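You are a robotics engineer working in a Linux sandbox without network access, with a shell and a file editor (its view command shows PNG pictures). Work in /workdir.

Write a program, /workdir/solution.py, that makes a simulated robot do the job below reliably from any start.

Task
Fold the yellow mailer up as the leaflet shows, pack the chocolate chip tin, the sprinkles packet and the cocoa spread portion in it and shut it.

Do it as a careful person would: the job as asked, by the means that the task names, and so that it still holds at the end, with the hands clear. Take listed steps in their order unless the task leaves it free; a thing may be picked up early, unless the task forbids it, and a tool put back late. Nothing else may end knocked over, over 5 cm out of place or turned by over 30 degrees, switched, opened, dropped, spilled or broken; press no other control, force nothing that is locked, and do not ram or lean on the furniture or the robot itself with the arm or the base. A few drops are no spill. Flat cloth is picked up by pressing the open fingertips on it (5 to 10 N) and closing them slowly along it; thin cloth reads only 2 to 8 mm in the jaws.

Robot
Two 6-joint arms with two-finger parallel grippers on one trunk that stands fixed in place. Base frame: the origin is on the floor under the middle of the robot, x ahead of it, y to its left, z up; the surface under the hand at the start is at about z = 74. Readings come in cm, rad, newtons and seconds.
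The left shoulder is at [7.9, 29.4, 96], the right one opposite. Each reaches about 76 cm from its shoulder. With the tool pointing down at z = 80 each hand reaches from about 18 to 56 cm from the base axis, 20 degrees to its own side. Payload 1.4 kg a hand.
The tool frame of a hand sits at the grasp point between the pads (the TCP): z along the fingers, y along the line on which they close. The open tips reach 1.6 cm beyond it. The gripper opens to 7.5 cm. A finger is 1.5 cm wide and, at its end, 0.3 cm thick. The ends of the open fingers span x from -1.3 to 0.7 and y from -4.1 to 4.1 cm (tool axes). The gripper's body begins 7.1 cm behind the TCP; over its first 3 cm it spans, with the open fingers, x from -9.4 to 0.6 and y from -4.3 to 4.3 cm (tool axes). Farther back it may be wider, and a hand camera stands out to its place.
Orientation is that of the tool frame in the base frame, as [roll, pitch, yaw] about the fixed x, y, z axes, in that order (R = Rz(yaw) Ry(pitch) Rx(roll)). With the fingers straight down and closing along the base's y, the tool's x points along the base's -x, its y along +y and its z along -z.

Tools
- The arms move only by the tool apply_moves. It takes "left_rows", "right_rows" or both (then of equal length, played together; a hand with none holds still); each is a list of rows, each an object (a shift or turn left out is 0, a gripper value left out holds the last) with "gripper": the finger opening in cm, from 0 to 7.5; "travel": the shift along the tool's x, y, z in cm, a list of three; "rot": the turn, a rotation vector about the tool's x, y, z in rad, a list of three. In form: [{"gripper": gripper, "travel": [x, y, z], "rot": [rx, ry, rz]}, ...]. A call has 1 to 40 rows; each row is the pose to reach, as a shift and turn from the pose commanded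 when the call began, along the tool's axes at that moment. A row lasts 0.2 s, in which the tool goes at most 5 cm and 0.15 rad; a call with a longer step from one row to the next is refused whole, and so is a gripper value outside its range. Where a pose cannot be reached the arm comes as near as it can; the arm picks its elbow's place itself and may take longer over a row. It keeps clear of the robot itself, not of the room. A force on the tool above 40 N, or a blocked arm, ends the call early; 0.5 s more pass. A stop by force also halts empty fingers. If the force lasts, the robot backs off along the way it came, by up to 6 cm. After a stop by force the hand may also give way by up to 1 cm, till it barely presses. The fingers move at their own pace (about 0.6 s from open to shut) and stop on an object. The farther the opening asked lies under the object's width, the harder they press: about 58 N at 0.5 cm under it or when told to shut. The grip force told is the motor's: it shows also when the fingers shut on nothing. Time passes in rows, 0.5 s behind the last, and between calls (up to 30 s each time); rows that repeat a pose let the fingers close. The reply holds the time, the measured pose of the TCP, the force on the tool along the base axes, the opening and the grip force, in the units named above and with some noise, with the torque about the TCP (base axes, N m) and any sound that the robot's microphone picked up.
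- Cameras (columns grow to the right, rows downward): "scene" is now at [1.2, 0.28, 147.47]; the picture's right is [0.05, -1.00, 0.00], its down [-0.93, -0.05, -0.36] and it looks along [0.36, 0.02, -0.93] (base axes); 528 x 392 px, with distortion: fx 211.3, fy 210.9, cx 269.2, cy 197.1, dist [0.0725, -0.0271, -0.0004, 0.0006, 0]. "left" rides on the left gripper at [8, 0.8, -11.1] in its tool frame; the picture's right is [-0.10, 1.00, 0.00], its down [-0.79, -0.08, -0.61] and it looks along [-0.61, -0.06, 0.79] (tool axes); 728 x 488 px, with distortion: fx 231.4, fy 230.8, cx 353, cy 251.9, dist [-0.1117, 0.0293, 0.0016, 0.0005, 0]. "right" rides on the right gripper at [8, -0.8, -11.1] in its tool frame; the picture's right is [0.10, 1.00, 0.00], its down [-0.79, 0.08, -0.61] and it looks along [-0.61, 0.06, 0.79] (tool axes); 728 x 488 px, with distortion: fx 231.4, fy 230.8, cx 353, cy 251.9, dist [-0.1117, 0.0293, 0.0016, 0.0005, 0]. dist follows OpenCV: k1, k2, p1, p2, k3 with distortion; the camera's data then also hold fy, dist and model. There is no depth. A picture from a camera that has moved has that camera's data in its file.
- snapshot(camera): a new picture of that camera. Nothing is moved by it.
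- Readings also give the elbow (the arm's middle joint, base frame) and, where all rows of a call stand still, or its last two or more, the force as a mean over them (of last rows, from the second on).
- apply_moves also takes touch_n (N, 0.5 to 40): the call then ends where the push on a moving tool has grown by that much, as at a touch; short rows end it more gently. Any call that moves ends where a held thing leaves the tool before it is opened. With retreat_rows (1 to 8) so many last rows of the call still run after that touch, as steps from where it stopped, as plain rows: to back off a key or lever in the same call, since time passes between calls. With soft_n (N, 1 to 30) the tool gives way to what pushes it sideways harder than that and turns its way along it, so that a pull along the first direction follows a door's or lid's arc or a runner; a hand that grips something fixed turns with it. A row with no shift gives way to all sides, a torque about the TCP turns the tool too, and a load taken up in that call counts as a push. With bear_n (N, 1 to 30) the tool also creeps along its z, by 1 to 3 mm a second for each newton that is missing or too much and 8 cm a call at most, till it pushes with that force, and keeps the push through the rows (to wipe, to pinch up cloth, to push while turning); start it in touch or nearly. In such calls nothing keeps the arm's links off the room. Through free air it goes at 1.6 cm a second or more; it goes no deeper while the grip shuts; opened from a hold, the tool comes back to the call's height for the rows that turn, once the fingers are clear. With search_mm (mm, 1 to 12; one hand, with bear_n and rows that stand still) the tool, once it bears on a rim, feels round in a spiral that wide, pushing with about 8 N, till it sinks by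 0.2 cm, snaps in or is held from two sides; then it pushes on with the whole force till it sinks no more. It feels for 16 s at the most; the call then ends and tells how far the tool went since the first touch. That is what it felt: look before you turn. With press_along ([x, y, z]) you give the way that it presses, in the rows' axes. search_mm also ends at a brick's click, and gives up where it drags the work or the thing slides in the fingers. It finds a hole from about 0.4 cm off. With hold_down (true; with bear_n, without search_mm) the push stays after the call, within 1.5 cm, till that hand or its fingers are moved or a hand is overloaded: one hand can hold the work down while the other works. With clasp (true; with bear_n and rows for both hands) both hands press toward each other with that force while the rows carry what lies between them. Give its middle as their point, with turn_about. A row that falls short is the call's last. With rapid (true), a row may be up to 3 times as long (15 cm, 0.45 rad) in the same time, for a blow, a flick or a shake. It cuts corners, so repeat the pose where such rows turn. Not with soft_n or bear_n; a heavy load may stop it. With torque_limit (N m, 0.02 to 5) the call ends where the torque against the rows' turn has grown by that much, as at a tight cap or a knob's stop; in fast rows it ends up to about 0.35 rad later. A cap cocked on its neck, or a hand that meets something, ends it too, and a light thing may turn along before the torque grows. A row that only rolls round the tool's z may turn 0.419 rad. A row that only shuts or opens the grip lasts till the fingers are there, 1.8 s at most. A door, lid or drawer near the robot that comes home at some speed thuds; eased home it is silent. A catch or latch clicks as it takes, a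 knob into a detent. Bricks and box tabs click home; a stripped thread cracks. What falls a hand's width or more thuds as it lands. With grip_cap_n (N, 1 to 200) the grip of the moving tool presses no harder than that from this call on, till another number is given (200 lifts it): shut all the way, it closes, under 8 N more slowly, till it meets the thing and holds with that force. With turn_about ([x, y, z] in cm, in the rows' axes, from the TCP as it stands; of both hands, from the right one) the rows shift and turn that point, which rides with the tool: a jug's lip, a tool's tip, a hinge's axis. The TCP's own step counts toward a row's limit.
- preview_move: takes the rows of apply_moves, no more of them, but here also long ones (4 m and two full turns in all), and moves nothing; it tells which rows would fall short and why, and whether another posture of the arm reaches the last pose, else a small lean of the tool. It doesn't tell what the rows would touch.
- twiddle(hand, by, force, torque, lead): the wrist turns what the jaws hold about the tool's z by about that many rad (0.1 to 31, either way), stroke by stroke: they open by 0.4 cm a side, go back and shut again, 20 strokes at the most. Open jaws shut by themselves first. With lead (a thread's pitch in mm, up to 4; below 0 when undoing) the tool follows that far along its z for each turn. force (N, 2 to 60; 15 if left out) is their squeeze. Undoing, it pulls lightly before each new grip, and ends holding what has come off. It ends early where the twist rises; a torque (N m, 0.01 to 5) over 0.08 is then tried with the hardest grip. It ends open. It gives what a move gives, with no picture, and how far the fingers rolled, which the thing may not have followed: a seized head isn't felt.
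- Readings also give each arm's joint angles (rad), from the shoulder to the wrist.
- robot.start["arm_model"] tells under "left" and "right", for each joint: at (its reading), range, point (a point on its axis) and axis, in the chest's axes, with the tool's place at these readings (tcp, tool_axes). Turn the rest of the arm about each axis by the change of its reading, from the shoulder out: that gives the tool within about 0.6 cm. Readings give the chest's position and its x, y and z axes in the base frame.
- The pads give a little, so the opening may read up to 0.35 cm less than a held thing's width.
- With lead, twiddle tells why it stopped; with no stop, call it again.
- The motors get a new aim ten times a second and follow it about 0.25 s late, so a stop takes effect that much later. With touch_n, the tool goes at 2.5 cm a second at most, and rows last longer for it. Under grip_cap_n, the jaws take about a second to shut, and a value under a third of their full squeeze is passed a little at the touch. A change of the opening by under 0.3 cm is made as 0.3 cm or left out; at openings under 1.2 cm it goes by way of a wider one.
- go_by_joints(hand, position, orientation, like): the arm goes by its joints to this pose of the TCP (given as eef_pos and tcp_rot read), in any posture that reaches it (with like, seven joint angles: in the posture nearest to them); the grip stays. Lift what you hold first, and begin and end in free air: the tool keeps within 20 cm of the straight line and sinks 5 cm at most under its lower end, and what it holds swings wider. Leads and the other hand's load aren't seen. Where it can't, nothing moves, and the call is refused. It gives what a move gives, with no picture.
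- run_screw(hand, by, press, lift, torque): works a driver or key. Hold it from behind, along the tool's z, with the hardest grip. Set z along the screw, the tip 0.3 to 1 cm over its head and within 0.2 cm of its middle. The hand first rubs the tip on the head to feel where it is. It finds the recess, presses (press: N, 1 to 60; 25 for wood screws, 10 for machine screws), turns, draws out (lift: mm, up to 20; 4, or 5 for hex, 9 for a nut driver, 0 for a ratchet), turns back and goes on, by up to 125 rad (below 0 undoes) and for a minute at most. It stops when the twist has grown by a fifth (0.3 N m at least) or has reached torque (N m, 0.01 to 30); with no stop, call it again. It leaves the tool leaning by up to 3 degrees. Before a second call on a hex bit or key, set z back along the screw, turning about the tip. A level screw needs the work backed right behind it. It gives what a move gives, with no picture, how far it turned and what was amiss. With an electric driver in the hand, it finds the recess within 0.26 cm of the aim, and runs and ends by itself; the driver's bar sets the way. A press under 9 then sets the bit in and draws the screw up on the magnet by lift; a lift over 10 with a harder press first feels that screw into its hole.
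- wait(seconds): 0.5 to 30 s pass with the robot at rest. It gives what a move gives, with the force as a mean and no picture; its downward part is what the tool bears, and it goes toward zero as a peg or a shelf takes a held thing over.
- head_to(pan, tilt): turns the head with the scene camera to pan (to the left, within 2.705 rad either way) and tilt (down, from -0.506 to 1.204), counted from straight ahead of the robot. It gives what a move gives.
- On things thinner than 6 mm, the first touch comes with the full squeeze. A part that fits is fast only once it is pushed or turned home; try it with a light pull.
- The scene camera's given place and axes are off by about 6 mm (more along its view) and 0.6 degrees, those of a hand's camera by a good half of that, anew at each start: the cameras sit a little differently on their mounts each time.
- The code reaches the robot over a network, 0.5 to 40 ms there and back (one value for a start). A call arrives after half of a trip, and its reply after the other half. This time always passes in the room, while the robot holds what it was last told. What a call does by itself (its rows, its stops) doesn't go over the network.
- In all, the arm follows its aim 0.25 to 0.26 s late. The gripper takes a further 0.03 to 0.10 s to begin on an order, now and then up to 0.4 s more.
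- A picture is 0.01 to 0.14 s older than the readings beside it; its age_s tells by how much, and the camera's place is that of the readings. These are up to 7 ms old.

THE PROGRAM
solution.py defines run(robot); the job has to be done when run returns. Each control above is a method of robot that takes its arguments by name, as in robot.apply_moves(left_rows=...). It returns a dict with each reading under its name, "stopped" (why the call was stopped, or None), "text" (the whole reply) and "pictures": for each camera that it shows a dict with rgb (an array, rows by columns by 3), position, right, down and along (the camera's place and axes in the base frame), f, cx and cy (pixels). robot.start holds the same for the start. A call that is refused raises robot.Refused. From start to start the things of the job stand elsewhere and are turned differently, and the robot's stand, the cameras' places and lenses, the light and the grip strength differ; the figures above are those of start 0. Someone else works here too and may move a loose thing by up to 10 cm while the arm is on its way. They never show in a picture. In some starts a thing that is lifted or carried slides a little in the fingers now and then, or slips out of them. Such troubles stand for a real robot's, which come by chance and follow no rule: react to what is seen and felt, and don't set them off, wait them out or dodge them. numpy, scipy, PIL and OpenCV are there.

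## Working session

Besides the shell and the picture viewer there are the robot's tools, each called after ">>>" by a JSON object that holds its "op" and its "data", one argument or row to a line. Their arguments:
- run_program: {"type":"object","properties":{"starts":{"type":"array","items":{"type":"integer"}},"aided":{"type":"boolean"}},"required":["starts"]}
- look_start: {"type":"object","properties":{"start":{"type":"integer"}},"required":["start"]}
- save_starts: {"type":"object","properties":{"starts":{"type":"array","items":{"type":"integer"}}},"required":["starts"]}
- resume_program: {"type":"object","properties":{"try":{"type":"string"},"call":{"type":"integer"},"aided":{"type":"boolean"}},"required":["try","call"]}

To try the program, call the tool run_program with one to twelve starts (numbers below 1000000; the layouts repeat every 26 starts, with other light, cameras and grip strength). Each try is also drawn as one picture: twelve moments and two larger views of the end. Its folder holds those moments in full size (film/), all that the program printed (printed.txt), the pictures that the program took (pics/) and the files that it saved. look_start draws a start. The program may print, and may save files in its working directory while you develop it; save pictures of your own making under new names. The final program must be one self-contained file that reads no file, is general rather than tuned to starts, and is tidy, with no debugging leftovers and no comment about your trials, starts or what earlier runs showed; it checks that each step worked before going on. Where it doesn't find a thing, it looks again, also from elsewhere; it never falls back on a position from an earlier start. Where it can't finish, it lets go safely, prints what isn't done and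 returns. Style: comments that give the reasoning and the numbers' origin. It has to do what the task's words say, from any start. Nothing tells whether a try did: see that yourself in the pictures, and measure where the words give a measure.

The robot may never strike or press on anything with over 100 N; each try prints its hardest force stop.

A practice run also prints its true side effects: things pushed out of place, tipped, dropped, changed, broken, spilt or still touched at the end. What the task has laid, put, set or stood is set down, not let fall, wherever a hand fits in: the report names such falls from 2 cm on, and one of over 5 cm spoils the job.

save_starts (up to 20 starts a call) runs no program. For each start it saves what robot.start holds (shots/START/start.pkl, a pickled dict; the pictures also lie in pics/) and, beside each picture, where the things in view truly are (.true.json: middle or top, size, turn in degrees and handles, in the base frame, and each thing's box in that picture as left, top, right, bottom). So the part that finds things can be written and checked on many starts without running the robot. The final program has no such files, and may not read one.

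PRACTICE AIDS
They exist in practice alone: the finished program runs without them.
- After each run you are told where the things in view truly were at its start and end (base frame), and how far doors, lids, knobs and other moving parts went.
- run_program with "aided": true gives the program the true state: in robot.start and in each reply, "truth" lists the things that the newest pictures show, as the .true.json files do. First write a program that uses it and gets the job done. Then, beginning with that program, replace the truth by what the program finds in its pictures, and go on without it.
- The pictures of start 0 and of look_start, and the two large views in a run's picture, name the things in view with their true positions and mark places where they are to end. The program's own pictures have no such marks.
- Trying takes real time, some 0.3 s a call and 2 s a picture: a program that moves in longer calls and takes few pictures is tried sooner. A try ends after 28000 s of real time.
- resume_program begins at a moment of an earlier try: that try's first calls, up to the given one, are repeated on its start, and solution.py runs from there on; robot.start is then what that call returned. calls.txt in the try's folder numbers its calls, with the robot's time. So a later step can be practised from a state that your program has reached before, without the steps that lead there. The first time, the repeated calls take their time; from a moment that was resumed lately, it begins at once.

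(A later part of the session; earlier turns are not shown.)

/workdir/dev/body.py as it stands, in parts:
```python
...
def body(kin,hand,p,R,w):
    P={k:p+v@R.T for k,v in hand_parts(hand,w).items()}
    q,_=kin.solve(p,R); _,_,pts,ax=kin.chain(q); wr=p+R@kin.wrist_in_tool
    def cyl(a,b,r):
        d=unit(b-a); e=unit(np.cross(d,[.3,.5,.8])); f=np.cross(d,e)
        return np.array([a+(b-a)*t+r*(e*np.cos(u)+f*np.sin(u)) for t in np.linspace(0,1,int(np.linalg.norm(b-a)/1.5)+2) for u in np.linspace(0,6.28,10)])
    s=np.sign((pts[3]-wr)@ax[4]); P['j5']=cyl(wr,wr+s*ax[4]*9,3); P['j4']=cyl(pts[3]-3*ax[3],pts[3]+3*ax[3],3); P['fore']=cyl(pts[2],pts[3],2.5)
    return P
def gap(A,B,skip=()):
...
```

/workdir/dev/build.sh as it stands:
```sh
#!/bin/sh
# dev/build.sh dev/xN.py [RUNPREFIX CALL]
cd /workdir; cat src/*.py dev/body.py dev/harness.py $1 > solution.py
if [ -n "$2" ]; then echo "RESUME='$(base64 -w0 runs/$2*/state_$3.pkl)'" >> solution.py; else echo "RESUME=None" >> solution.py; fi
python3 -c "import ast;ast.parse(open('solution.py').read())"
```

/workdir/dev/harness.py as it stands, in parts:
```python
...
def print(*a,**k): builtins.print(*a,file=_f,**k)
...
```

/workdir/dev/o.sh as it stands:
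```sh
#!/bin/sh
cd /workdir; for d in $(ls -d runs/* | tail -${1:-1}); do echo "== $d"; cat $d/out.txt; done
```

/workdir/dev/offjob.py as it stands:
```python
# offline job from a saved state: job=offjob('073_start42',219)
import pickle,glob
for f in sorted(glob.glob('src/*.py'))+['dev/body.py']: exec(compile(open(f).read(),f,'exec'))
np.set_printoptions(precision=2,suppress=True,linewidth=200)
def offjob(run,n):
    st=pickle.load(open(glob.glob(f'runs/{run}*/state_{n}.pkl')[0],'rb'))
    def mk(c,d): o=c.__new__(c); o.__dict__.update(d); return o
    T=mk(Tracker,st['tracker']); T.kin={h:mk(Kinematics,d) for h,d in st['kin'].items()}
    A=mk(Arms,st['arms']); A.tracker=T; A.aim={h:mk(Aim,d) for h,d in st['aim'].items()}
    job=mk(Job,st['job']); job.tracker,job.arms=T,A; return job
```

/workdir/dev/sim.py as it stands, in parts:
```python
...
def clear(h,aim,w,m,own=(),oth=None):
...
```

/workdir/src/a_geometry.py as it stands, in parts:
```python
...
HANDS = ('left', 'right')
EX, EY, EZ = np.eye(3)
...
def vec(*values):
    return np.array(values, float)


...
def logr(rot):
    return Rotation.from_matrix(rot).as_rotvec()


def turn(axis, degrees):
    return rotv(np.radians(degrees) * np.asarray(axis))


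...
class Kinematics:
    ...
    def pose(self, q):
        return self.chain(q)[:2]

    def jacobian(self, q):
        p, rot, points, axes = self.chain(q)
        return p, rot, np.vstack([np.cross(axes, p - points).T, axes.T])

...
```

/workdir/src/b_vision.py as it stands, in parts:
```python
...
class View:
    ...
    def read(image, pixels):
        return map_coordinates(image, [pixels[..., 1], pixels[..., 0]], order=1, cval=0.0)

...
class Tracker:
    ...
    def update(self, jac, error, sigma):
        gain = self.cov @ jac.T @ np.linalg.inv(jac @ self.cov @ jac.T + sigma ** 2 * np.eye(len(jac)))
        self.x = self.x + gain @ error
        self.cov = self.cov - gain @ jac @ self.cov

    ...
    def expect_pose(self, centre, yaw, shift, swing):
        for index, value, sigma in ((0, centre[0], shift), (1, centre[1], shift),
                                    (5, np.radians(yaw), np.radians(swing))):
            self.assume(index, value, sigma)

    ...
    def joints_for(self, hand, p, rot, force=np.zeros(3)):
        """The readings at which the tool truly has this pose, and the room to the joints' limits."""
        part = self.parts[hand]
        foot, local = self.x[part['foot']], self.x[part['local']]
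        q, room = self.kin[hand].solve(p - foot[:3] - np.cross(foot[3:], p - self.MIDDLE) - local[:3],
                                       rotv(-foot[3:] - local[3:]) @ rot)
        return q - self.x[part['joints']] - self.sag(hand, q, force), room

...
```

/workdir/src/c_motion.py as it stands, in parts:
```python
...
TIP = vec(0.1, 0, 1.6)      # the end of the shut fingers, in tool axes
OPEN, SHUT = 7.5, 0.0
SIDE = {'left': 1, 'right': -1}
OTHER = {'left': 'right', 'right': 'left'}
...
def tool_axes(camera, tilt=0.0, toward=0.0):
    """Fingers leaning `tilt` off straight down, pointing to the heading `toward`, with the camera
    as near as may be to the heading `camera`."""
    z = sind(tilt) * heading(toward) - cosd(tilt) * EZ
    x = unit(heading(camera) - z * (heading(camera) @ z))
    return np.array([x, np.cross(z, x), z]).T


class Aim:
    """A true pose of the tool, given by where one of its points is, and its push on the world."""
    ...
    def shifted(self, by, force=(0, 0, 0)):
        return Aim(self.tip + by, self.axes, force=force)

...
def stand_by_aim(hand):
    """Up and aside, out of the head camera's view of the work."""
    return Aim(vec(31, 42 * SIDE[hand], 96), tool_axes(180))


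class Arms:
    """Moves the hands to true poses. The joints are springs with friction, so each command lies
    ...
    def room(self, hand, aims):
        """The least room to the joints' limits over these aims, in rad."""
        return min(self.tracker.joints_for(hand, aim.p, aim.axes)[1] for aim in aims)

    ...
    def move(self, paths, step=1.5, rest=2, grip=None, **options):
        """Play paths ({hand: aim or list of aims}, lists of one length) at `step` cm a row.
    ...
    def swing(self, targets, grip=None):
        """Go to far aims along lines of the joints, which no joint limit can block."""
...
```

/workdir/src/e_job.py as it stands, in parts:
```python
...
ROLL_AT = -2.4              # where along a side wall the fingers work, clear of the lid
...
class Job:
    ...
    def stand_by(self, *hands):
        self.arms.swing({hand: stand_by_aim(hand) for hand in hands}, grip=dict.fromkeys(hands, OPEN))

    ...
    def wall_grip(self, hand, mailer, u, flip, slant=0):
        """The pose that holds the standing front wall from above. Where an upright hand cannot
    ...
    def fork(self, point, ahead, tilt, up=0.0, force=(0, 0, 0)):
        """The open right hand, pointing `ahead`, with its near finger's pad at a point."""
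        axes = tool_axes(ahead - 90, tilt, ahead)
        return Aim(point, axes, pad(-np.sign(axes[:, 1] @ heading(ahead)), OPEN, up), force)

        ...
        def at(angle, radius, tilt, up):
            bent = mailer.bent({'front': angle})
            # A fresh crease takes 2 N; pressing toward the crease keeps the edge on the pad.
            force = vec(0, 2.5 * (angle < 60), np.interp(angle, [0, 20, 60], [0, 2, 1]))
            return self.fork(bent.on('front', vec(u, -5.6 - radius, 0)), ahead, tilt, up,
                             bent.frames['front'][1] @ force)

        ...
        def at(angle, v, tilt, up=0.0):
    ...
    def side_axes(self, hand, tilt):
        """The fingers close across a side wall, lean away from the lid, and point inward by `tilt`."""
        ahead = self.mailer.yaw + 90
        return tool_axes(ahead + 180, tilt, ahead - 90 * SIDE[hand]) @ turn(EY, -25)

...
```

```bash
cd /workdir; sh dev/o.sh 8 | grep -v "^ *File\|^    \|^[0-4] #\|click, click'\]$\|^1[1-6] #\|^7 #" | cut -c1-200
```

```text
== runs/081_start52
5 #142 t298 fold back wall up (45.4,3.7)93 e0.3/1 be+=-25 back=93? front=65? be-=-25
6 #174 t352 turn front to robot (42.4,0.5)-90 e0.2/1 be+=-24? back=88? front=84? be-=-24?
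8 #220 t471 fold left ears in (41.7,0.5)-91 e0.2/1 be+=99? fe+=93 back=70? front=84? fe-=90 be-=90?
   ! 245 None ['left hand out of reach, approached as far as the arm can: row 3 (row 3: the arm would meet the other arm; short by 0.4 cm and 0.017 rad)']
   hands close 245 0.8 j5 j5
   TROUBLE #245 roll and lock the left side an arm fell short of its path ['lock_side', 'seat_tabs', 'move']
   ! 246 None ['left hand out of reach, approached as far as the arm can: row 1 (row 1: the arm would meet the other arm; short by 0.7 cm and 0.017 rad)']
   hands close 246 0.6 j5 j5
   hands close 247 0.6 j5 j5
   AGAIN #256 roll and lock the left side (42.0,10.2)-104 e0.4/1 be+=89/92? fe+=83/87? back=84? front=89 fe-=90/96 o-=90 be-=90 t-=83/54 i-=96/44
9 #288 t609 roll and lock left side (42.5,9.4)-101 e0.4/0 be+=90/94? fe+=89?
   ! 302 None ['left hand out of reach, approached as far as the arm can: row 2 (row 2: the arm would meet the other arm; short by 1.0 cm and 0.0 rad)']
   TROUBLE #302 roll and lock the right side an arm fell short of its path ['lock_side', 'seat_tabs', 'leave_wall', 'move']
   hands close 304 1.3 plate j5
   hands close 305 1.3 plate j5
   AGAIN #314 roll and lock the right side (42.2,9.7)-103 e0.4/1 be+=90/99? i+=59? fe+=90/96? t+=54? o+=52?
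   ! 325 None ['left hand out of reach, approached as far as the arm can: row 2 (row 2: the arm would meet the other arm; short by 0.7 cm and 0.0 rad)']
   TROUBLE #325 roll and lock the right side an arm fell short of its path ['lock_side', 'seat_tabs', 'leave_wall', 'move']
   hands close 327 1.0 plate j5
   hands close 328 1.1 plate j5
10 #337 t718 roll and lock right side (42.0,10.3)-105 e0.4/1 be+=90/105? i+=62/57? fe+=89/97? t+=52/58? o+=52?
Traceback (most recent call last):
<run_path>.Failed: an arm fell short of its path

== runs/081_start54
5 #154 t308 fold back wall up (45.8,5.0)96 e0.8/-0 front=74? be+=-21 be-=-21? back=91?
6 #185 t361 turn front to robot (42.4,0.7)-90 e0.8/-0 front=84? be+=-20? be-=-20? back=86?
8 #231 t473 fold left ears in (41.6,0.9)-91 e0.8/0 fe-=88 fe+=91/94? front=85? be+=95? be-=88/91? back=68?
   ! 256 None ['left hand out of reach, approached as far as the arm can: row 1 (row 1: the arm would meet the other arm; short by 0.7 cm and 0.035 rad)']
   TROUBLE #256 roll and lock the left side an arm fell short of its path ['lock_side', 'seat_tabs', 'move']
   ! 260 None ['right hand out of reach, approached as far as the arm can: row 3 (row 3: the arm would meet the other arm; short by 1.7 cm and 0.0 rad)']
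   AGAIN #268 roll and lock the left side (41.3,1.9)-88 e0.9/0 fe-=88/99 fe+=83? front=85? o-=52 t-=50/55 i-=64/59 be+=88/92? be-=87/92? back=86?
   ! 291 None ['left hand out of reach, approached as far as the arm can: row 1 (row 1: the arm would meet the other arm; short by 0.6 cm and 0.052 rad)']
   TROUBLE #291 roll and lock the left side an arm fell short of its path ['lock_side', 'seat_tabs', 'move']
   ! 293 None ['left hand out of reach, approached as far as the arm can: row 1 (row 1: the arm would meet the other arm; short by 2.3 cm and 0.017 rad)']
9 #303 t613 roll and lock left side (41.4,11.9)-105 e0.9/0 fe-=90/99 fe+=84? front=89 o-=90 t-=82/42 i-=98/30 be+=89/92? be-=90/100 back=84?
Traceback (most recent call last):
<run_path>.Failed: an arm fell short of its path

== runs/081_start55
5 #166 t332 fold back wall up (46.8,4.2)100 e0.5/-0 be+=-27 front=66? back=92? be-=-27
6 #198 t386 turn front to robot (42.5,0.9)-90 e0.5/-0 be+=-26? front=84? back=87? be-=-26?
8 #244 t500 fold left ears in (41.7,1.0)-91 e0.6/0 be+=99? fe+=94 front=84? back=69? fe-=85 be-=89?
   hands close 269 0.2 j5 j5
   ! 270 None ['left hand out of reach, approached as far as the arm can: row 1 (row 1: the arm would meet the other arm; short by 1.4 cm and 0.052 rad)']
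   hands close 270 0.3 j5 j5
   TROUBLE #270 roll and lock the left side an arm fell short of its path ['lock_side', 'seat_tabs', 'move']
   hands close 271 1.1 j5 j5
   ! 272 None ['left hand out of reach, approached as far as the arm can: row 1 (row 1: the arm would meet the other arm; short by 1.6 cm and 0.017 rad)']
   hands close 272 1.1 j5 j5
   hands close 273 1.1 j5 j5
9 #282 t574 roll and lock left side (42.2,12.7)-103 e0.8/0 be+=89/92? fe+=84?
   ! 296 None ['left hand out of reach, approached as far as the arm can: row 1 (row 1: the arm would meet the other arm; short by 0.5 cm and 0.0 rad)']
   TROUBLE #296 roll and lock the right side an arm fell short of its path ['lock_side', 'seat_tabs', 'leave_wall', 'move']
   ! 298 None ['left hand out of reach, approached as far as the arm can: row 1 (row 1: the arm would meet the other arm; short by 1.4 cm and 0.0 rad)']
   AGAIN #308 roll and lock the right side (42.2,12.9)-103 e0.7/0 be+=90? i+=100/55? fe+=90? t+=79/57? o+=90?
   ! 319 None ['left hand out of reach, approached as far as the arm can: row 2 (row 2: the arm would meet the other arm; short by 1.6 cm and 0.0 rad)']
   TROUBLE #319 roll and lock the right side an arm fell short of its path ['lock_side', 'seat_tabs', 'leave_wall', 'move']
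   ! 321 None ['left hand out of reach, approached as far as the arm can: row 1 (row 1: the arm would meet the other arm; short by 1.3 cm and 0.0 rad)']
10 #331 t687 roll and lock right side (42.5,13.6)-102 e0.7/-0 be+=90/94? i+=106/55? fe+=90? t+=73/58? o+=90?
Traceback (most recent call last):
<run_path>.Failed: an arm fell short of its path

== runs/081_start56
5 #153 t304 fold back wall up (45.6,3.6)97 e0.4/1 front=70? be+=-24 be-=-24 back=92?
6 #182 t354 turn front to robot (42.3,0.6)-90 e0.4/-0 front=84? be+=-24? be-=-24? back=88?
8 #228 t472 fold left ears in (41.4,0.9)-90 e0.4/0 fe-=85 fe+=92? front=85? be+=95? be-=90/93? back=69?
   TROUBLE #253 roll and lock the left side an arm fell short of its path ['lock_side', 'seat_tabs', 'move']
   ! 254 None ['left hand out of reach, approached as far as the arm can: row 1 (row 1: the arm would meet the other arm; short by 0.5 cm and 0.017 rad)']
9 #264 t544 roll and lock left side (41.7,9.2)-104 e0.5/-0 fe+=83? be+=90/93?
   ! 269 None ["right hand out of reach, approached as far as the arm can: row 31 (row 31: the arm would meet the robot's body; short by 0.7 cm and 0.0 rad)"]
   TROUBLE #269 roll and lock the right side an arm fell short of its path ['lock_side', 'raise_side', 'swing', 'move']
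   ! 273 None ["right hand out of reach, approached as far as the arm can: row 2 (row 2: the arm would meet the robot's body; short by 1.1 cm and 0.0 rad)"]
   AGAIN #281 roll and lock the right side (41.4,9.2)-105 e0.5/0 fe+=83? be+=90/93?
   ! 286 None ["right hand out of reach, approached as far as the arm can: row 26 (row 26: the arm would meet the robot's body; short by 1.2 cm and 0.017 rad)"]
   TROUBLE #286 roll and lock the right side an arm fell short of its path ['lock_side', 'raise_side', 'swing', 'move']
10 #298 t619 roll and lock right side (41.1,9.2)-105 e0.5/0 fe+=83? be+=90/93?
Traceback (most recent call last):
<run_path>.Failed: an arm fell short of its path

== runs/081_start57
5 #134 t284 fold back wall up (45.3,3.6)94 e0.2/0 front=70? be+=-23 back=91/93? be-=-23?
6 #166 t338 turn front to robot (42.2,-0.5)-90 e0.2/0 front=84? be+=-22? back=88? be-=-22?
8 #212 t455 fold left ears in (41.9,-0.7)-91 e0.2/0 front=84? fe+=93/97 fe-=91? be+=96? back=69? be-=91?
9 #247 t531 roll and lock left side (42.3,-0.7)-93 e0.2/-0 fe+=91 be+=89/93
   ! 266 None ['right hand out of reach, approached as far as the arm can: row 2 (row 2: the arm would meet the other arm; short by 1.1 cm and 0.035 rad)']
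   TROUBLE #266 roll and lock the right side an arm fell short of its path ['lock_side', 'seat_tabs', 'move']
   ! 270 None ['right hand out of reach, approached as far as the arm can: row 4 (row 4: the arm would meet the other arm; short by 1.5 cm and 0.017 rad)']
10 #278 t594 roll and lock right side (41.8,-1.6)-92 e0.3/-0 
17 #464 t943 shut lid (41.6,-1.0)-96 e0.2/0 w+=91/94? lid=91/95? flap=89? w-=94/98?  in[0.8 2.9 1.2] 0 t0  in[5.6 2.1 1.1] 179 t0  in[-5.7  2.4  1. ] 179 t0
== runs/081_start59
5 #158 t336 fold back wall up (45.7,3.3)97 e0.4/-0 front=72? be+=-22 back=93? be-=-22
6 #190 t389 turn front to robot (42.5,0.1)-90 e0.4/-0 front=84? be+=-22? back=88? be-=-22?
8 #236 t506 fold left ears in (42.0,0.1)-91 e0.4/0 front=85? fe+=91/94 fe-=91 be+=97? back=68? be-=90/93?
9 #271 t580 roll and lock left side (42.5,0.0)-93 e0.4/-0 fe+=90 be+=90/93?
   ! 290 None ['right hand out of reach, approached as far as the arm can: row 3 (row 3: the arm would meet the other arm; short by 0.7 cm and 0.017 rad)']
   TROUBLE #290 roll and lock the right side an arm fell short of its path ['lock_side', 'seat_tabs', 'move']
   ! 294 None ['right hand out of reach, approached as far as the arm can: row 5 (row 5: the arm would meet the other arm; short by 1.1 cm and 0.017 rad)']
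10 #302 t648 roll and lock right side (42.5,1.5)-95 e0.4/0 i+=100/90? t+=80/90
17 #489 t987 shut lid (42.0,1.5)-95 e0.4/-1 i+=100/89 t+=80/89 w+=96? lid=91/95? flap=89? w-=96/100  in[0.7 3.  1.2] 86 t0  in[5.2 2.2 1.1] 179 t0  in[-5.2  2.7  1. ] -1 t0
== runs/081_start60
   ! 69 None ["right hand out of reach, approached as far as the arm can: row 2 (row 2: the arm would meet the robot's body; short by 0.4 cm and 0.0 rad)"]
   TROUBLE #69 fold the front wall up an arm fell short of its path ['fold_front', 'fork_under', 'move']
   AGAIN #81 fold the front wall up (34.4,2.9)-93 e0.5/-0 
   ! 84 None ["right hand out of reach, approached as far as the arm can: row 26 (row 26: the arm would meet the robot's body; short by 0.4 cm and 0.017 rad)"]
   TROUBLE #84 fold the front wall up an arm fell short of its path ['fold_front', 'fork_under', 'swing', 'move']
Traceback (most recent call last):
<run_path>.Failed: an arm fell short of its path

== runs/081_start63
5 #139 t291 fold back wall up (46.1,3.1)94 e0.7/0 be+=-25 front=69? back=92? be-=-25
6 #171 t345 turn front to robot (42.7,-0.1)-91 e0.7/1 be+=-24? front=84? back=87? be-=-24
8 #217 t459 fold left ears in (42.0,-0.1)-91 e0.7/-0 be+=96? fe+=90/93 front=85? back=69? fe-=89 be-=91?
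9 #252 t534 roll and lock left side (42.4,-0.1)-94 e0.6/0 be+=89/94 fe+=90
   ! 267 None ['left hand out of reach, approached as far as the arm can: row 8 (row 8: the arm would meet the other arm; short by 0.9 cm and 0.122 rad)']
   TROUBLE #267 roll and lock the right side an arm fell short of its path ['lock_side', 'seat_tabs', 'hold_side', 'swing', 'move']
   ! 269 None ['left hand out of reach, approached as far as the arm can: row 1 (row 1: the arm would meet the other arm; short by 2.4 cm and 0.035 rad)']
   AGAIN #279 roll and lock the right side (42.0,-0.2)-96 e0.7/0 i+=62/58 t+=51/56 be+=90/97 o+=52 fe+=89/96
   hands close 290 1.3 plate j5
   ! 291 None ['left hand out of reach, approached as far as the arm can: row 7 (row 7: the arm would meet the other arm; short by 0.8 cm and 0.122 rad)']
   TROUBLE #291 roll and lock the right side an arm fell short of its path ['lock_side', 'seat_tabs', 'hold_side', 'swing', 'move']
10 #303 t648 roll and lock right side (41.5,-0.3)-97 e0.7/1 i+=63/57 t+=51/59 be+=90/105 o+=52/49 fe+=89/102
Traceback (most recent call last):
<run_path>.Failed: an arm fell short of its path
```

```bash
cd /workdir
cat > dev/x2.py <<'E'
import re
def trial(job):
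    A,r,T=job.arms,job.robot._r,job.tracker; rng=np.random.default_rng(0); data=[]
    def cq(hand,aim):
        kin=T.kin[hand]; q,room=T.joints_for(hand,aim.p,aim.axes,aim.force)
        _,rot,jac=kin.jacobian(q); return q+(jac[:3].T@aim.force+jac[3:].T@np.cross(rot@TIP,aim.force))/100/Arms.STIFFNESS
    def probe(Q):
        call={}
        for h,qs in Q.items():
            p0,R0=A.command[h]; call[h+'_rows']=[dict(travel=((p-p0)@R0).tolist(),rot=logr(R0.T@R).tolist()) for p,R in map(T.kin[h].pose,qs)]
        rep=r.preview_move(**call); data.append((Q,rep['text'])); return rep
    job.stand_by(*HANDS)
    def line(h,q,n): return [A.goal[h]+(q-A.goal[h])*t for t in np.linspace(0,1,n+1)[1:]]
    for n in range(160):
        hand=HANDS[n%2]; H=OTHER[hand]; s=-SIDE[hand]
        T.expect_pose(vec(rng.uniform(41,46),rng.uniform(-1,1),74),-90+rng.uniform(-5,2),1,1); m=job.mailer; ahead=m.yaw+90
        lean,roll=rng.uniform(10,35),rng.uniform(0,22)
        hold=job.wall_grip(H,m,-5*SIDE[H],-SIDE[H],rng.uniform(30,58)) if n%4<2 else Aim(m.at(-s*9.4,-3,3.3),job.side_axes(H,rng.uniform(0,40)))
        if not hold: continue
        ax=tool_axes(ahead+180,-roll,ahead-90*SIDE[hand])@turn(EY,-lean); aim=Aim(m.at(s*9.65,ROLL_AT,6.05)+ax@turn(EY,lean)@vec(0,0,3.3),ax)
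        qs=[cq(hand,aim.shifted(-s*d*m.axes[:,0],-12*EZ)) for d in np.arange(-6,18,.7)]
        qh=cq(H,hold); rep=probe({hand:line(hand,qs[0],5)+qs,H:line(H,qh,5)+[qh]*len(qs)})
        if n<2: print({k:v for k,v in rep.items() if k not in('pictures','truth')})
    for n in range(160):
        hand='right'
        if n%2: aim=job.fork(vec(30,rng.uniform(-14,6),rng.uniform(74,81)),rng.uniform(-8,8),rng.uniform(10,22),1.2)
        else: aim=Aim(vec(42,rng.uniform(-35,0),rng.uniform(75,85)),tool_axes(180+rng.uniform(-60,30),rng.uniform(20,55),rng.uniform(0,90)))
        qs=[cq(hand,aim.shifted(-d*EX)) for d in np.arange(0,35)*(.35 if n%2 else .6)]
        try: probe({hand:line(hand,qs[0],5)+qs})
        except r.Refused as e: print(e)
    pickle.dump((data,{h:T.kin[h].__dict__ for h in HANDS}),open('probe.pkl','wb'))
E
sh dev/build.sh dev/x2.py
```

```text
(no output)
```

>>> {"op": "run_program", "data": {
  "starts": [8],
  "aided": true
}}

```text
start 8: the program ran to its end; ended at 17 s after 321 calls; force stops 0; side effects: none; picture: runs/082_start8/film.png
truly, at the start (base frame, cm): yellow mailer middle [39.4, 11.4, 74.1], turned -107.0 degrees; chocolate chip tin middle [44.9, -18.3, 75.1], turned -42.0 degrees; yellow mailer inside top [39.7, 11.2, 74.2], turned -107.0 degrees; sprinkles packet middle [63.8, -24.7, 75.0], turned 116.0 degrees; cocoa spread portion middle [42.9, 41.3, 74.9], turned -165.0 degrees; yellow mailer left front ear middle [34.7, 25.1, 74.1], turned to -0.0 degrees (shut 90.0, open 0.0); yellow mailer right inner wall middle [33.9, -6.8, 74.1], turned to 0.0 degrees (shut 90.0, open 0.0); yellow mailer front wall middle [31.2, 13.8, 74.1], turned to 0.0 degrees (shut 90.0, open 0.0); yellow mailer left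 outer wall middle [43.0, 23.4, 74.1], turned to -0.0 degrees (shut 90.0, open 0.0); yellow mailer right wall top middle [34.8, -3.8, 74.1], turned to 0.0 degrees (shut 90.0, open 0.0); yellow mailer left wall top middle [43.9, 26.5, 74.1], turned to 0.0 degrees (shut 90.0, open 0.0); yellow mailer right outer wall middle [35.7, -0.7, 74.1], turned to -0.0 degrees (shut 90.0, open 0.0); yellow mailer left inner wall middle [44.8, 29.6, 74.1], turned to 0.0 degrees (shut 90.0, open 0.0); yellow mailer right front ear middle [27.9, 2.5, 74.1], turned to -0.0 degrees (shut 90.0, open 0.0); yellow mailer right back ear middle [44.0, -2.4, 74.1], turned to 0.0 degrees (shut 90.0, open 0.0); yellow mailer left back ear middle [50.8, 20.2, 74.1], turned to 0.0 degrees (shut 90.0, open 0.0)
truly, at the end (base frame, cm): yellow mailer middle [39.4, 11.4, 74.1], turned -107.0 degrees; chocolate chip tin middle [44.9, -18.3, 75.1], turned -42.0 degrees; yellow mailer inside top [39.7, 11.2, 74.2], turned -107.0 degrees; sprinkles packet middle [63.8, -24.7, 75.0], turned 116.0 degrees; cocoa spread portion middle [42.9, 41.3, 74.9], turned -165.0 degrees; yellow mailer left front ear middle [34.7, 25.1, 74.1], turned to -0.0 degrees (shut 90.0, open 0.0); yellow mailer left inner wall middle [44.8, 29.6, 74.1], turned to 0.0 degrees (shut 90.0, open 0.0); yellow mailer left wall top middle [43.9, 26.5, 74.1], turned to 0.0 degrees (shut 90.0, open 0.0); yellow mailer left outer wall middle [43.0, 23.4, 74.1], turned to -0.0 degrees (shut 90.0, open 0.0); yellow mailer front wall middle [31.2, 13.8, 74.1], turned to 0.0 degrees (shut 90.0, open 0.0); hand tracker middle [60.8, -55.5, 80.2], turned -90.0 degrees; yellow mailer left back ear middle [50.8, 20.2, 74.1], turned to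 0.0 degrees (shut 90.0, open 0.0); red tracker dock middle [60.8, -55.5, 76.9], turned -90.0 degrees; spacer ring middle [33.8, 76.0, 75.1], turned -90.0 degrees; yellow mailer right inner wall middle [33.9, -6.8, 74.1], turned to 0.0 degrees (shut 90.0, open 0.0); hand tracker middle [60.8, -67.5, 80.2], turned -90.0 degrees
truly, parts that move: yellow mailer left front ear turns from 90 (shut) to 0 (open) degrees: -0 at the start, -0 to -0 on the way, -0 at the end; yellow mailer right inner wall turns from 90 (shut) to 0 (open) degrees: 0 at the start, 0 to 0 on the way, 0 at the end; yellow mailer front wall turns from 90 (shut) to 0 (open) degrees: 0 at the start, 0 to 0 on the way, 0 at the end; yellow mailer left outer wall turns from 90 (shut) to 0 (open) degrees: -0 at the start, -0 to -0 on the way, -0 at the end; yellow mailer right wall top turns from 90 (shut) to 0 (open) degrees: 0 at the start, 0 to 0 on the way, 0 at the end; yellow mailer left wall top turns from 90 (shut) to 0 (open) degrees: 0 at the start, 0 to 0 on the way, 0 at the end; yellow mailer right outer wall turns from 90 (shut) to 0 (open) degrees: -0 at the start, -0 to -0 on the way, -0 at the end; yellow mailer left inner wall turns from 90 (shut) to 0 (open) degrees: 0 at the start, 0 to 0 on the way, 0 at the end
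```

```bash
cd /workdir && sh dev/o.sh 1 | cut -c1-900
```

```text
== runs/082_start8
{'stopped': None, 'text': 'left hand would fall short: row 23, 24, 25, 26, 27, 28, 29, 30, 31, 32, 33, 34, 35, 36, 37, 38, 39, 40 (row 23: the arm would meet the other arm; short by 0.7 cm and 0.0 rad; another posture of the arm reaches the last pose)', 'left hand would fall short': 'row 23, 24, 25, 26, 27, 28, 29, 30, 31, 32, 33, 34, 35, 36, 37, 38, 39, 40 (row 23: the arm would meet the other arm; short by 0.7 cm and 0.0 rad; another posture of the arm reaches the last pose)'}
{'stopped': None, 'text': 'right hand would fall short: row 15, 16, 17, 18, 19, 20, 21, 22, 23, 24, 25, 26, 27, 28, 29, 30, 31, 32, 33, 34, 35, 36, 37, 38, 39, 40 (row 15: the arm would meet the other arm; short by 0.5 cm and 0.0 rad; another posture of the arm reaches the last pose)', 'right hand would fall short': 'row 15, 16, 17, 18, 19, 20, 21, 22, 23, 24, 25, 26, 27, 28, 29, 30, 31, 32, 33, 34, 35, 36, 37, 38, 39, 40 (row 15: the arm would meet the other arm; short by 0.5 cm and 0.0 rad; another posture of the arm reaches the last pose)'}
```

```bash
cd /workdir && cat > /tmp/p.py <<'E'
exec(open('dev/offjob.py').read())
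import re,collections
data,K=pickle.load(open('runs/082_start8/probe.pkl','rb'))
def mk(c,d): o=c.__new__(c); o.__dict__.update(d); return o
kin={h:mk(Kinematics,d) for h,d in K.items()}
st=collections.defaultdict(list); B=[]
for Q,t in data:
    m=re.search(r'\(row (\d+): (.*?); short by ([\d.]+) cm',t)
    if not m: continue
    i,why,by=int(m[1])-1,m[2],float(m[3])
    if i<6: continue
    if len(Q)==2 and 'other' in why:
        q={h:Q[h][i]+(Q[h][i-1]-Q[h][i])*by/.7 for h in Q}
        g=gap(*[body(kin[h],h,*kin[h].pose(q[h]),7.5) for h in Q]); st[g[1:]].append(g[0])
    elif len(Q)==1 and 'body' in why:
        qs=Q['right']; step=np.linalg.norm(kin['right'].pose(qs[i])[0]-kin['right'].pose(qs[i-1])[0]); q=qs[i]+(qs[i-1]-qs[i])*by/step
        b=body(kin['right'],'right',*kin['right'].pose(q),7.5)
        d={k:np.hypot(np.maximum(v[:,0]-16.3,0),np.maximum(v[:,2]-86,0)) for k,v in b.items()}; k=min(d,key=lambda k:d[k].min())
        st['body',k].append(round(d[k].min(),1)); B.append((k,d[k].min(),b[k][d[k].argmin()],b['j4'].mean(0),b['j5'][:10].mean(0)))
for k,v in st.items(): print(k,len(v),np.percentile(v,[0,25,50,75,100]).round(1))
for b in B[::5]: print(b[0],round(b[1],1),*[x.round(0) for x in b[2:]])
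E
python3 /tmp/p.py
```

```text
('j5', 'plate') 66 [0.1 0.4 0.5 0.6 1.1]
('plate', 'f+') 42 [0.1 1.4 2.5 3.2 4.3]
('plate', 'f-') 35 [0.1 0.5 1.7 2.7 4.4]
('f-', 'f+') 5 [0.  0.  0.  0.1 0.1]
('j4', 'j5') 2 [1.3 2.2 3.1 4.  4.9]
('f+', 'f-') 4 [0.1 0.1 0.3 0.5 0.5]
('motor', 'plate') 2 [3. 3. 3. 3. 3.]
('j5', 'f+') 3 [0.6 0.6 0.7 0.8 0.8]
('f+', 'f+') 1 [0.1 0.1 0.1 0.1 0.1]
('body', 'cam') 40 [0.  0.  0.  0.  2.8]
('body', 'plate') 94 [0. 0. 0. 0. 6.]
('body', 'f+') 4 [0.2 0.2 0.2 0.4 0.9]
('body', 'f-') 3 [0.  0.  0.1 0.1 0.1]
cam 0.0 [ 16. -13.  86.] [ 22. -13. 103.] [ 24. -10.  97.]
cam 0.0 [ 16. -38.  86.] [ 23. -38. 105.] [ 26. -39.  98.]
plate 0.0 [16. -3. 83.] [20. -9. 99.] [20. -8. 92.]
plate 0.1 [16. -3. 86.] [ 21.   1. 104.] [20.  2. 97.]
cam 0.0 [16. -8. 82.] [ 19. -22.  92.] [ 24. -19.  87.]
plate 0.2 [17. -7. 86.] [ 20.  -3. 105.] [20. -2. 97.]
cam 0.0 [16. -2. 86.] [ 18. -17.  98.] [ 21. -13.  92.]
plate 0.0 [16.  3. 83.] [20. -2. 99.] [20. -1. 92.]
plate 0.0 [ 16. -15.  83.] [ 15. -21.  99.] [ 18. -17.  93.]
plate 0.0 [16. 14. 86.] [ 20.   8. 105.] [20.  9. 98.]
plate 0.0 [16. -2. 84.] [ 19.  -8. 101.] [19. -7. 93.]
plate 0.7 [ 17. -34.  85.] [ 22. -38. 101.] [ 22. -38.  94.]
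plate 0.0 [16.  2. 84.] [ 19.  -1. 101.] [19. -1. 94.]
cam 0.0 [ 16. -20.  82.] [ 23. -27.  95.] [ 27. -26.  90.]
f- 0.1 [ 16. -19.  86.] [ 17. -24. 107.] [ 20. -22. 100.]
plate 0.0 [16. -4. 84.] [ 21.  -2. 100.] [21. -2. 93.]
plate 0.0 [16. -0. 86.] [ 20.  -6. 102.] [20. -5. 95.]
plate 0.0 [16.  7. 86.] [ 20.   1. 103.] [20.  2. 96.]
cam 0.0 [ 16. -25.  86.] [ 16. -23. 103.] [ 21. -20.  99.]
cam 0.0 [ 16. -26.  86.] [ 15. -34. 101.] [ 20. -37.  96.]
cam 0.0 [ 16. -33.  86.] [ 21. -37. 102.] [ 24. -39.  96.]
plate 0.0 [16. -3. 86.] [ 19.  -9. 102.] [19. -7. 95.]
plate 6.0 [ 22. -31.  87.] [ 27. -32. 107.] [ 27. -32.  99.]
plate 0.0 [16. -8. 86.] [ 19.  -4. 105.] [19. -3. 98.]
cam 0.0 [ 16. -37.  86.] [ 29. -37. 101.] [ 29. -36.  93.]
plate 0.0 [16.  8. 84.] [ 20.   7. 100.] [20.  7. 93.]
plate 0.0 [16.  6. 84.] [ 20.   1. 100.] [20.  1. 93.]
cam 0.0 [ 16. -38.  81.] [ 23. -38.  99.] [ 25. -39.  92.]
plate 0.0 [ 16. -10.  85.] [ 20.  -9. 101.] [20. -9. 94.]
```

```bash
cd /workdir && cat > dev/probe.py <<'E'
import re
def cq(job,hand,aim):
    T=job.tracker; kin=T.kin[hand]; q,room=T.joints_for(hand,aim.p,aim.axes,aim.force)
    _,rot,jac=kin.jacobian(q); return q+(jac[:3].T@aim.force+jac[3:].T@np.cross(rot@TIP,aim.force))/100/Arms.STIFFNESS
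def margin(job,hand,aim,way,hold=None,lo=-4,step=.5):
    A,T=job.arms,job.tracker; ds=lo+step*np.arange(35)
    def line(h,q,n): return [A.goal[h]+(q-A.goal[h])*t for t in np.linspace(0,1,n+1)[1:]]
    qs=[cq(job,hand,aim.shifted(d*way,aim.force)) for d in ds]; Q={hand:line(hand,qs[0],5)+qs}
    if hold: H=OTHER[hand]; qh=cq(job,H,hold); Q[H]=line(H,qh,5)+[qh]*35
    call={}
    for h,qs in Q.items():
        p0,R0=A.command[h]; call[h+'_rows']=[dict(travel=((p-p0)@R0).tolist(),rot=logr(R0.T@R).tolist()) for p,R in map(T.kin[h].pose,qs)]
    m=re.search(r'\(row (\d+): (.*?); short by ([\d.]+) cm',job.robot._r.preview_move(**call)['text'])
    return '>13' if not m else f"{lo+step*(int(m[1])-6)-float(m[3]):.1f}"+('' if 'meet' in m[2] else 'J')
E
cat > dev/x2.py <<'E'
def trial(job):
    A,T=job.arms,job.tracker
    A.swing({h:stand_by_aim(h) for h in HANDS},grip={'left':1.0,'right':0.})
    for hand,x,yaw in (('left',41.5,-91),('right',42.5,-93),('right',45.6,-95)):
        A.move({h:stand_by_aim(h) for h in HANDS},grip={hand:1.0,OTHER[hand]:0.},rest=6)
        H=OTHER[hand]; s=-SIDE[hand]; T.expect_pose(vec(x,0,74),yaw,1,1); m=job.mailer; ahead=m.yaw+90; print(hand,x)
        for u,slant in((5,36),(5,46),(4.5,55),(3.5,62)):
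            hold=job.wall_grip(H,m,-u*SIDE[H],-SIDE[H],slant); out=[]
            if not hold: print(slant,'none'); continue
            for lean in(17,25,35):
                for roll,F in((16,0),(16,12),(22,12)):
                    ax=tool_axes(ahead+180,-roll,ahead-90*SIDE[hand])@turn(EY,-lean); aim=Aim(m.at(s*9.65,ROLL_AT,6.05)+ax@turn(EY,lean)@vec(0,-np.sign(ax[:,1]@m.axes[:,0]*s)*.7,3.3),ax,force=-F*EZ)
                    out.append(margin(job,hand,aim,-s*m.axes[:,0],hold))
                out.append('|')
            print(slant,f'room{A.room(H,[hold]):.2f} lean{np.degrees(hold.axes[2,1]):.0f}',*out)
    A.move({h:stand_by_aim(h) for h in HANDS},grip=dict.fromkeys(HANDS,OPEN),rest=6)
    for tilt in(20,16):
        for z in(0,2,7):
            print('fork',tilt,z,*[margin(job,'right',job.fork(vec(22.3,y,74+z),a,tilt,1.2),-EX) for a in(-5,0,5) for y in(-9,-5,-1)])
E
cat dev/probe.py dev/x2.py > /tmp/x.py; sh dev/build.sh /tmp/x.py
```

```text
(no output)
```

>>> {"op": "run_program", "data": {
  "starts": [8],
  "aided": true
}}

```text
start 8: the program ran to its end; ended at 19 s after 167 calls; force stops 0; side effects: none; picture: runs/083_start8/film.png
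truly, at the start (base frame, cm): yellow mailer middle [39.4, 11.4, 74.1], turned -107.0 degrees; chocolate chip tin middle [44.9, -18.3, 75.1], turned -42.0 degrees; yellow mailer inside top [39.7, 11.2, 74.2], turned -107.0 degrees; sprinkles packet middle [63.8, -24.7, 75.0], turned 116.0 degrees; cocoa spread portion middle [42.9, 41.3, 74.9], turned -165.0 degrees; yellow mailer left front ear middle [34.7, 25.1, 74.1], turned to -0.0 degrees (shut 90.0, open 0.0); yellow mailer right inner wall middle [33.9, -6.8, 74.1], turned to 0.0 degrees (shut 90.0, open 0.0); yellow mailer front wall middle [31.2, 13.8, 74.1], turned to 0.0 degrees (shut 90.0, open 0.0); yellow mailer left outer wall middle [43.0, 23.4, 74.1], turned to -0.0 degrees (shut 90.0, open 0.0); yellow mailer right wall top middle [34.8, -3.8, 74.1], turned to 0.0 degrees (shut 90.0, open 0.0); yellow mailer left wall top middle [43.9, 26.5, 74.1], turned to 0.0 degrees (shut 90.0, open 0.0); yellow mailer right outer wall middle [35.7, -0.7, 74.1], turned to -0.0 degrees (shut 90.0, open 0.0); yellow mailer left inner wall middle [44.8, 29.6, 74.1], turned to 0.0 degrees (shut 90.0, open 0.0); yellow mailer right front ear middle [27.9, 2.5, 74.1], turned to -0.0 degrees (shut 90.0, open 0.0); yellow mailer right back ear middle [44.0, -2.4, 74.1], turned to 0.0 degrees (shut 90.0, open 0.0); yellow mailer left back ear middle [50.8, 20.2, 74.1], turned to 0.0 degrees (shut 90.0, open 0.0)
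truly, at the end (base frame, cm): yellow mailer middle [39.4, 11.4, 74.1], turned -107.0 degrees; chocolate chip tin middle [44.9, -18.3, 75.1], turned -42.0 degrees; yellow mailer inside top [39.7, 11.2, 74.2], turned -107.0 degrees; sprinkles packet middle [63.8, -24.7, 75.0], turned 116.0 degrees; cocoa spread portion middle [42.9, 41.3, 74.9], turned -165.0 degrees; yellow mailer left front ear middle [34.7, 25.1, 74.1], turned to -0.0 degrees (shut 90.0, open 0.0); yellow mailer left inner wall middle [44.8, 29.6, 74.1], turned to 0.0 degrees (shut 90.0, open 0.0); yellow mailer left wall top middle [43.9, 26.5, 74.1], turned to 0.0 degrees (shut 90.0, open 0.0); yellow mailer left outer wall middle [43.0, 23.4, 74.1], turned to -0.0 degrees (shut 90.0, open 0.0); yellow mailer front wall middle [31.2, 13.8, 74.1], turned to 0.0 degrees (shut 90.0, open 0.0); hand tracker middle [60.8, -55.5, 80.2], turned -90.0 degrees; yellow mailer left back ear middle [50.8, 20.2, 74.1], turned to 0.0 degrees (shut 90.0, open 0.0); red tracker dock middle [60.8, -55.5, 76.9], turned -90.0 degrees; spacer ring middle [33.8, 76.0, 75.1], turned -90.0 degrees; yellow mailer right inner wall middle [33.9, -6.8, 74.1], turned to 0.0 degrees (shut 90.0, open 0.0); hand tracker middle [60.8, -67.5, 80.2], turned -90.0 degrees
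truly, parts that move: yellow mailer left front ear turns from 90 (shut) to 0 (open) degrees: -0 at the start, -0 to -0 on the way, -0 at the end; yellow mailer right inner wall turns from 90 (shut) to 0 (open) degrees: 0 at the start, 0 to 0 on the way, 0 at the end; yellow mailer front wall turns from 90 (shut) to 0 (open) degrees: 0 at the start, 0 to 0 on the way, 0 at the end; yellow mailer left outer wall turns from 90 (shut) to 0 (open) degrees: -0 at the start, -0 to -0 on the way, -0 at the end; yellow mailer right wall top turns from 90 (shut) to 0 (open) degrees: 0 at the start, 0 to 0 on the way, 0 at the end; yellow mailer left wall top turns from 90 (shut) to 0 (open) degrees: 0 at the start, 0 to 0 on the way, 0 at the end; yellow mailer right outer wall turns from 90 (shut) to 0 (open) degrees: -0 at the start, -0 to -0 on the way, -0 at the end; yellow mailer left inner wall turns from 90 (shut) to 0 (open) degrees: 0 at the start, 0 to 0 on the way, 0 at the end
```

```bash
cd /workdir && sh dev/o.sh 1 | cut -c1-200
```

```text
== runs/083_start8
left 41.5
36 room0.93 lean-0 2.0 2.7 0.7 | 2.2 1.2 -0.9 | 4.1 0.8 -1.1 |
46 room0.83 lean-0 4.9 3.6 2.0 | 5.6 1.9 0.1 | 4.7 1.6 -0.4 |
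55 room0.70 lean-0 6.8 4.9 3.3 | 7.6 3.1 1.2 | 7.0 2.6 0.7 |
62 room0.60 lean-0 7.7 5.4 3.8 | 8.3 3.6 1.7 | 9.0 3.1 1.1 |
right 42.5
36 room0.98 lean0 2.1 2.4 0.5 | 3.2 0.8 -1.4 | 3.5 0.5 -1.5 |
46 room0.81 lean0 5.5 3.5 1.9 | 6.3 1.4 -0.4 | 4.1 1.3 -0.6 |
55 room0.65 lean0 7.5 4.8 3.1 | 8.4 2.5 0.9 | 6.4 2.3 0.5 |
62 room0.54 lean0 8.3 5.3 3.6 | 9.2 3.1 1.3 | 8.5 2.7 0.9 |
right 45.6
36 room0.94 lean0 2.6 2.2 0.3 | 3.7 0.5 -1.5 | 3.6 0.4 -1.7 |
46 room0.78 lean0 6.0 3.5 1.9 | 6.4 1.3 -0.4 | 4.3 1.1 -0.7 |
55 room0.62 lean0 8.0 4.8 3.1 | 8.5 2.5 0.8 | 6.7 2.2 0.5 |
62 room0.51 lean0 9.0 5.3 3.6 | 9.6 3.0 1.3 | 8.9 2.6 0.9 |
fork 20 0 1.2 1.3 1.3 1.0 1.0 1.0 0.3 0.3 0.3
fork 20 2 1.2 1.2 1.2 1.0 1.0 1.0 0.3 0.3 0.3
fork 20 7 1.4 1.5 1.5 1.5 1.5 1.5 0.8 0.8 0.8
fork 16 0 1.7 1.6 1.6 1.4 1.4 1.4 0.7 0.7 0.7
fork 16 2 1.7 1.6 1.6 1.4 1.4 1.4 0.7 0.7 0.7
fork 16 7 1.9 2.0 2.0 1.9 2.0 2.0 1.2 1.2 1.2
```

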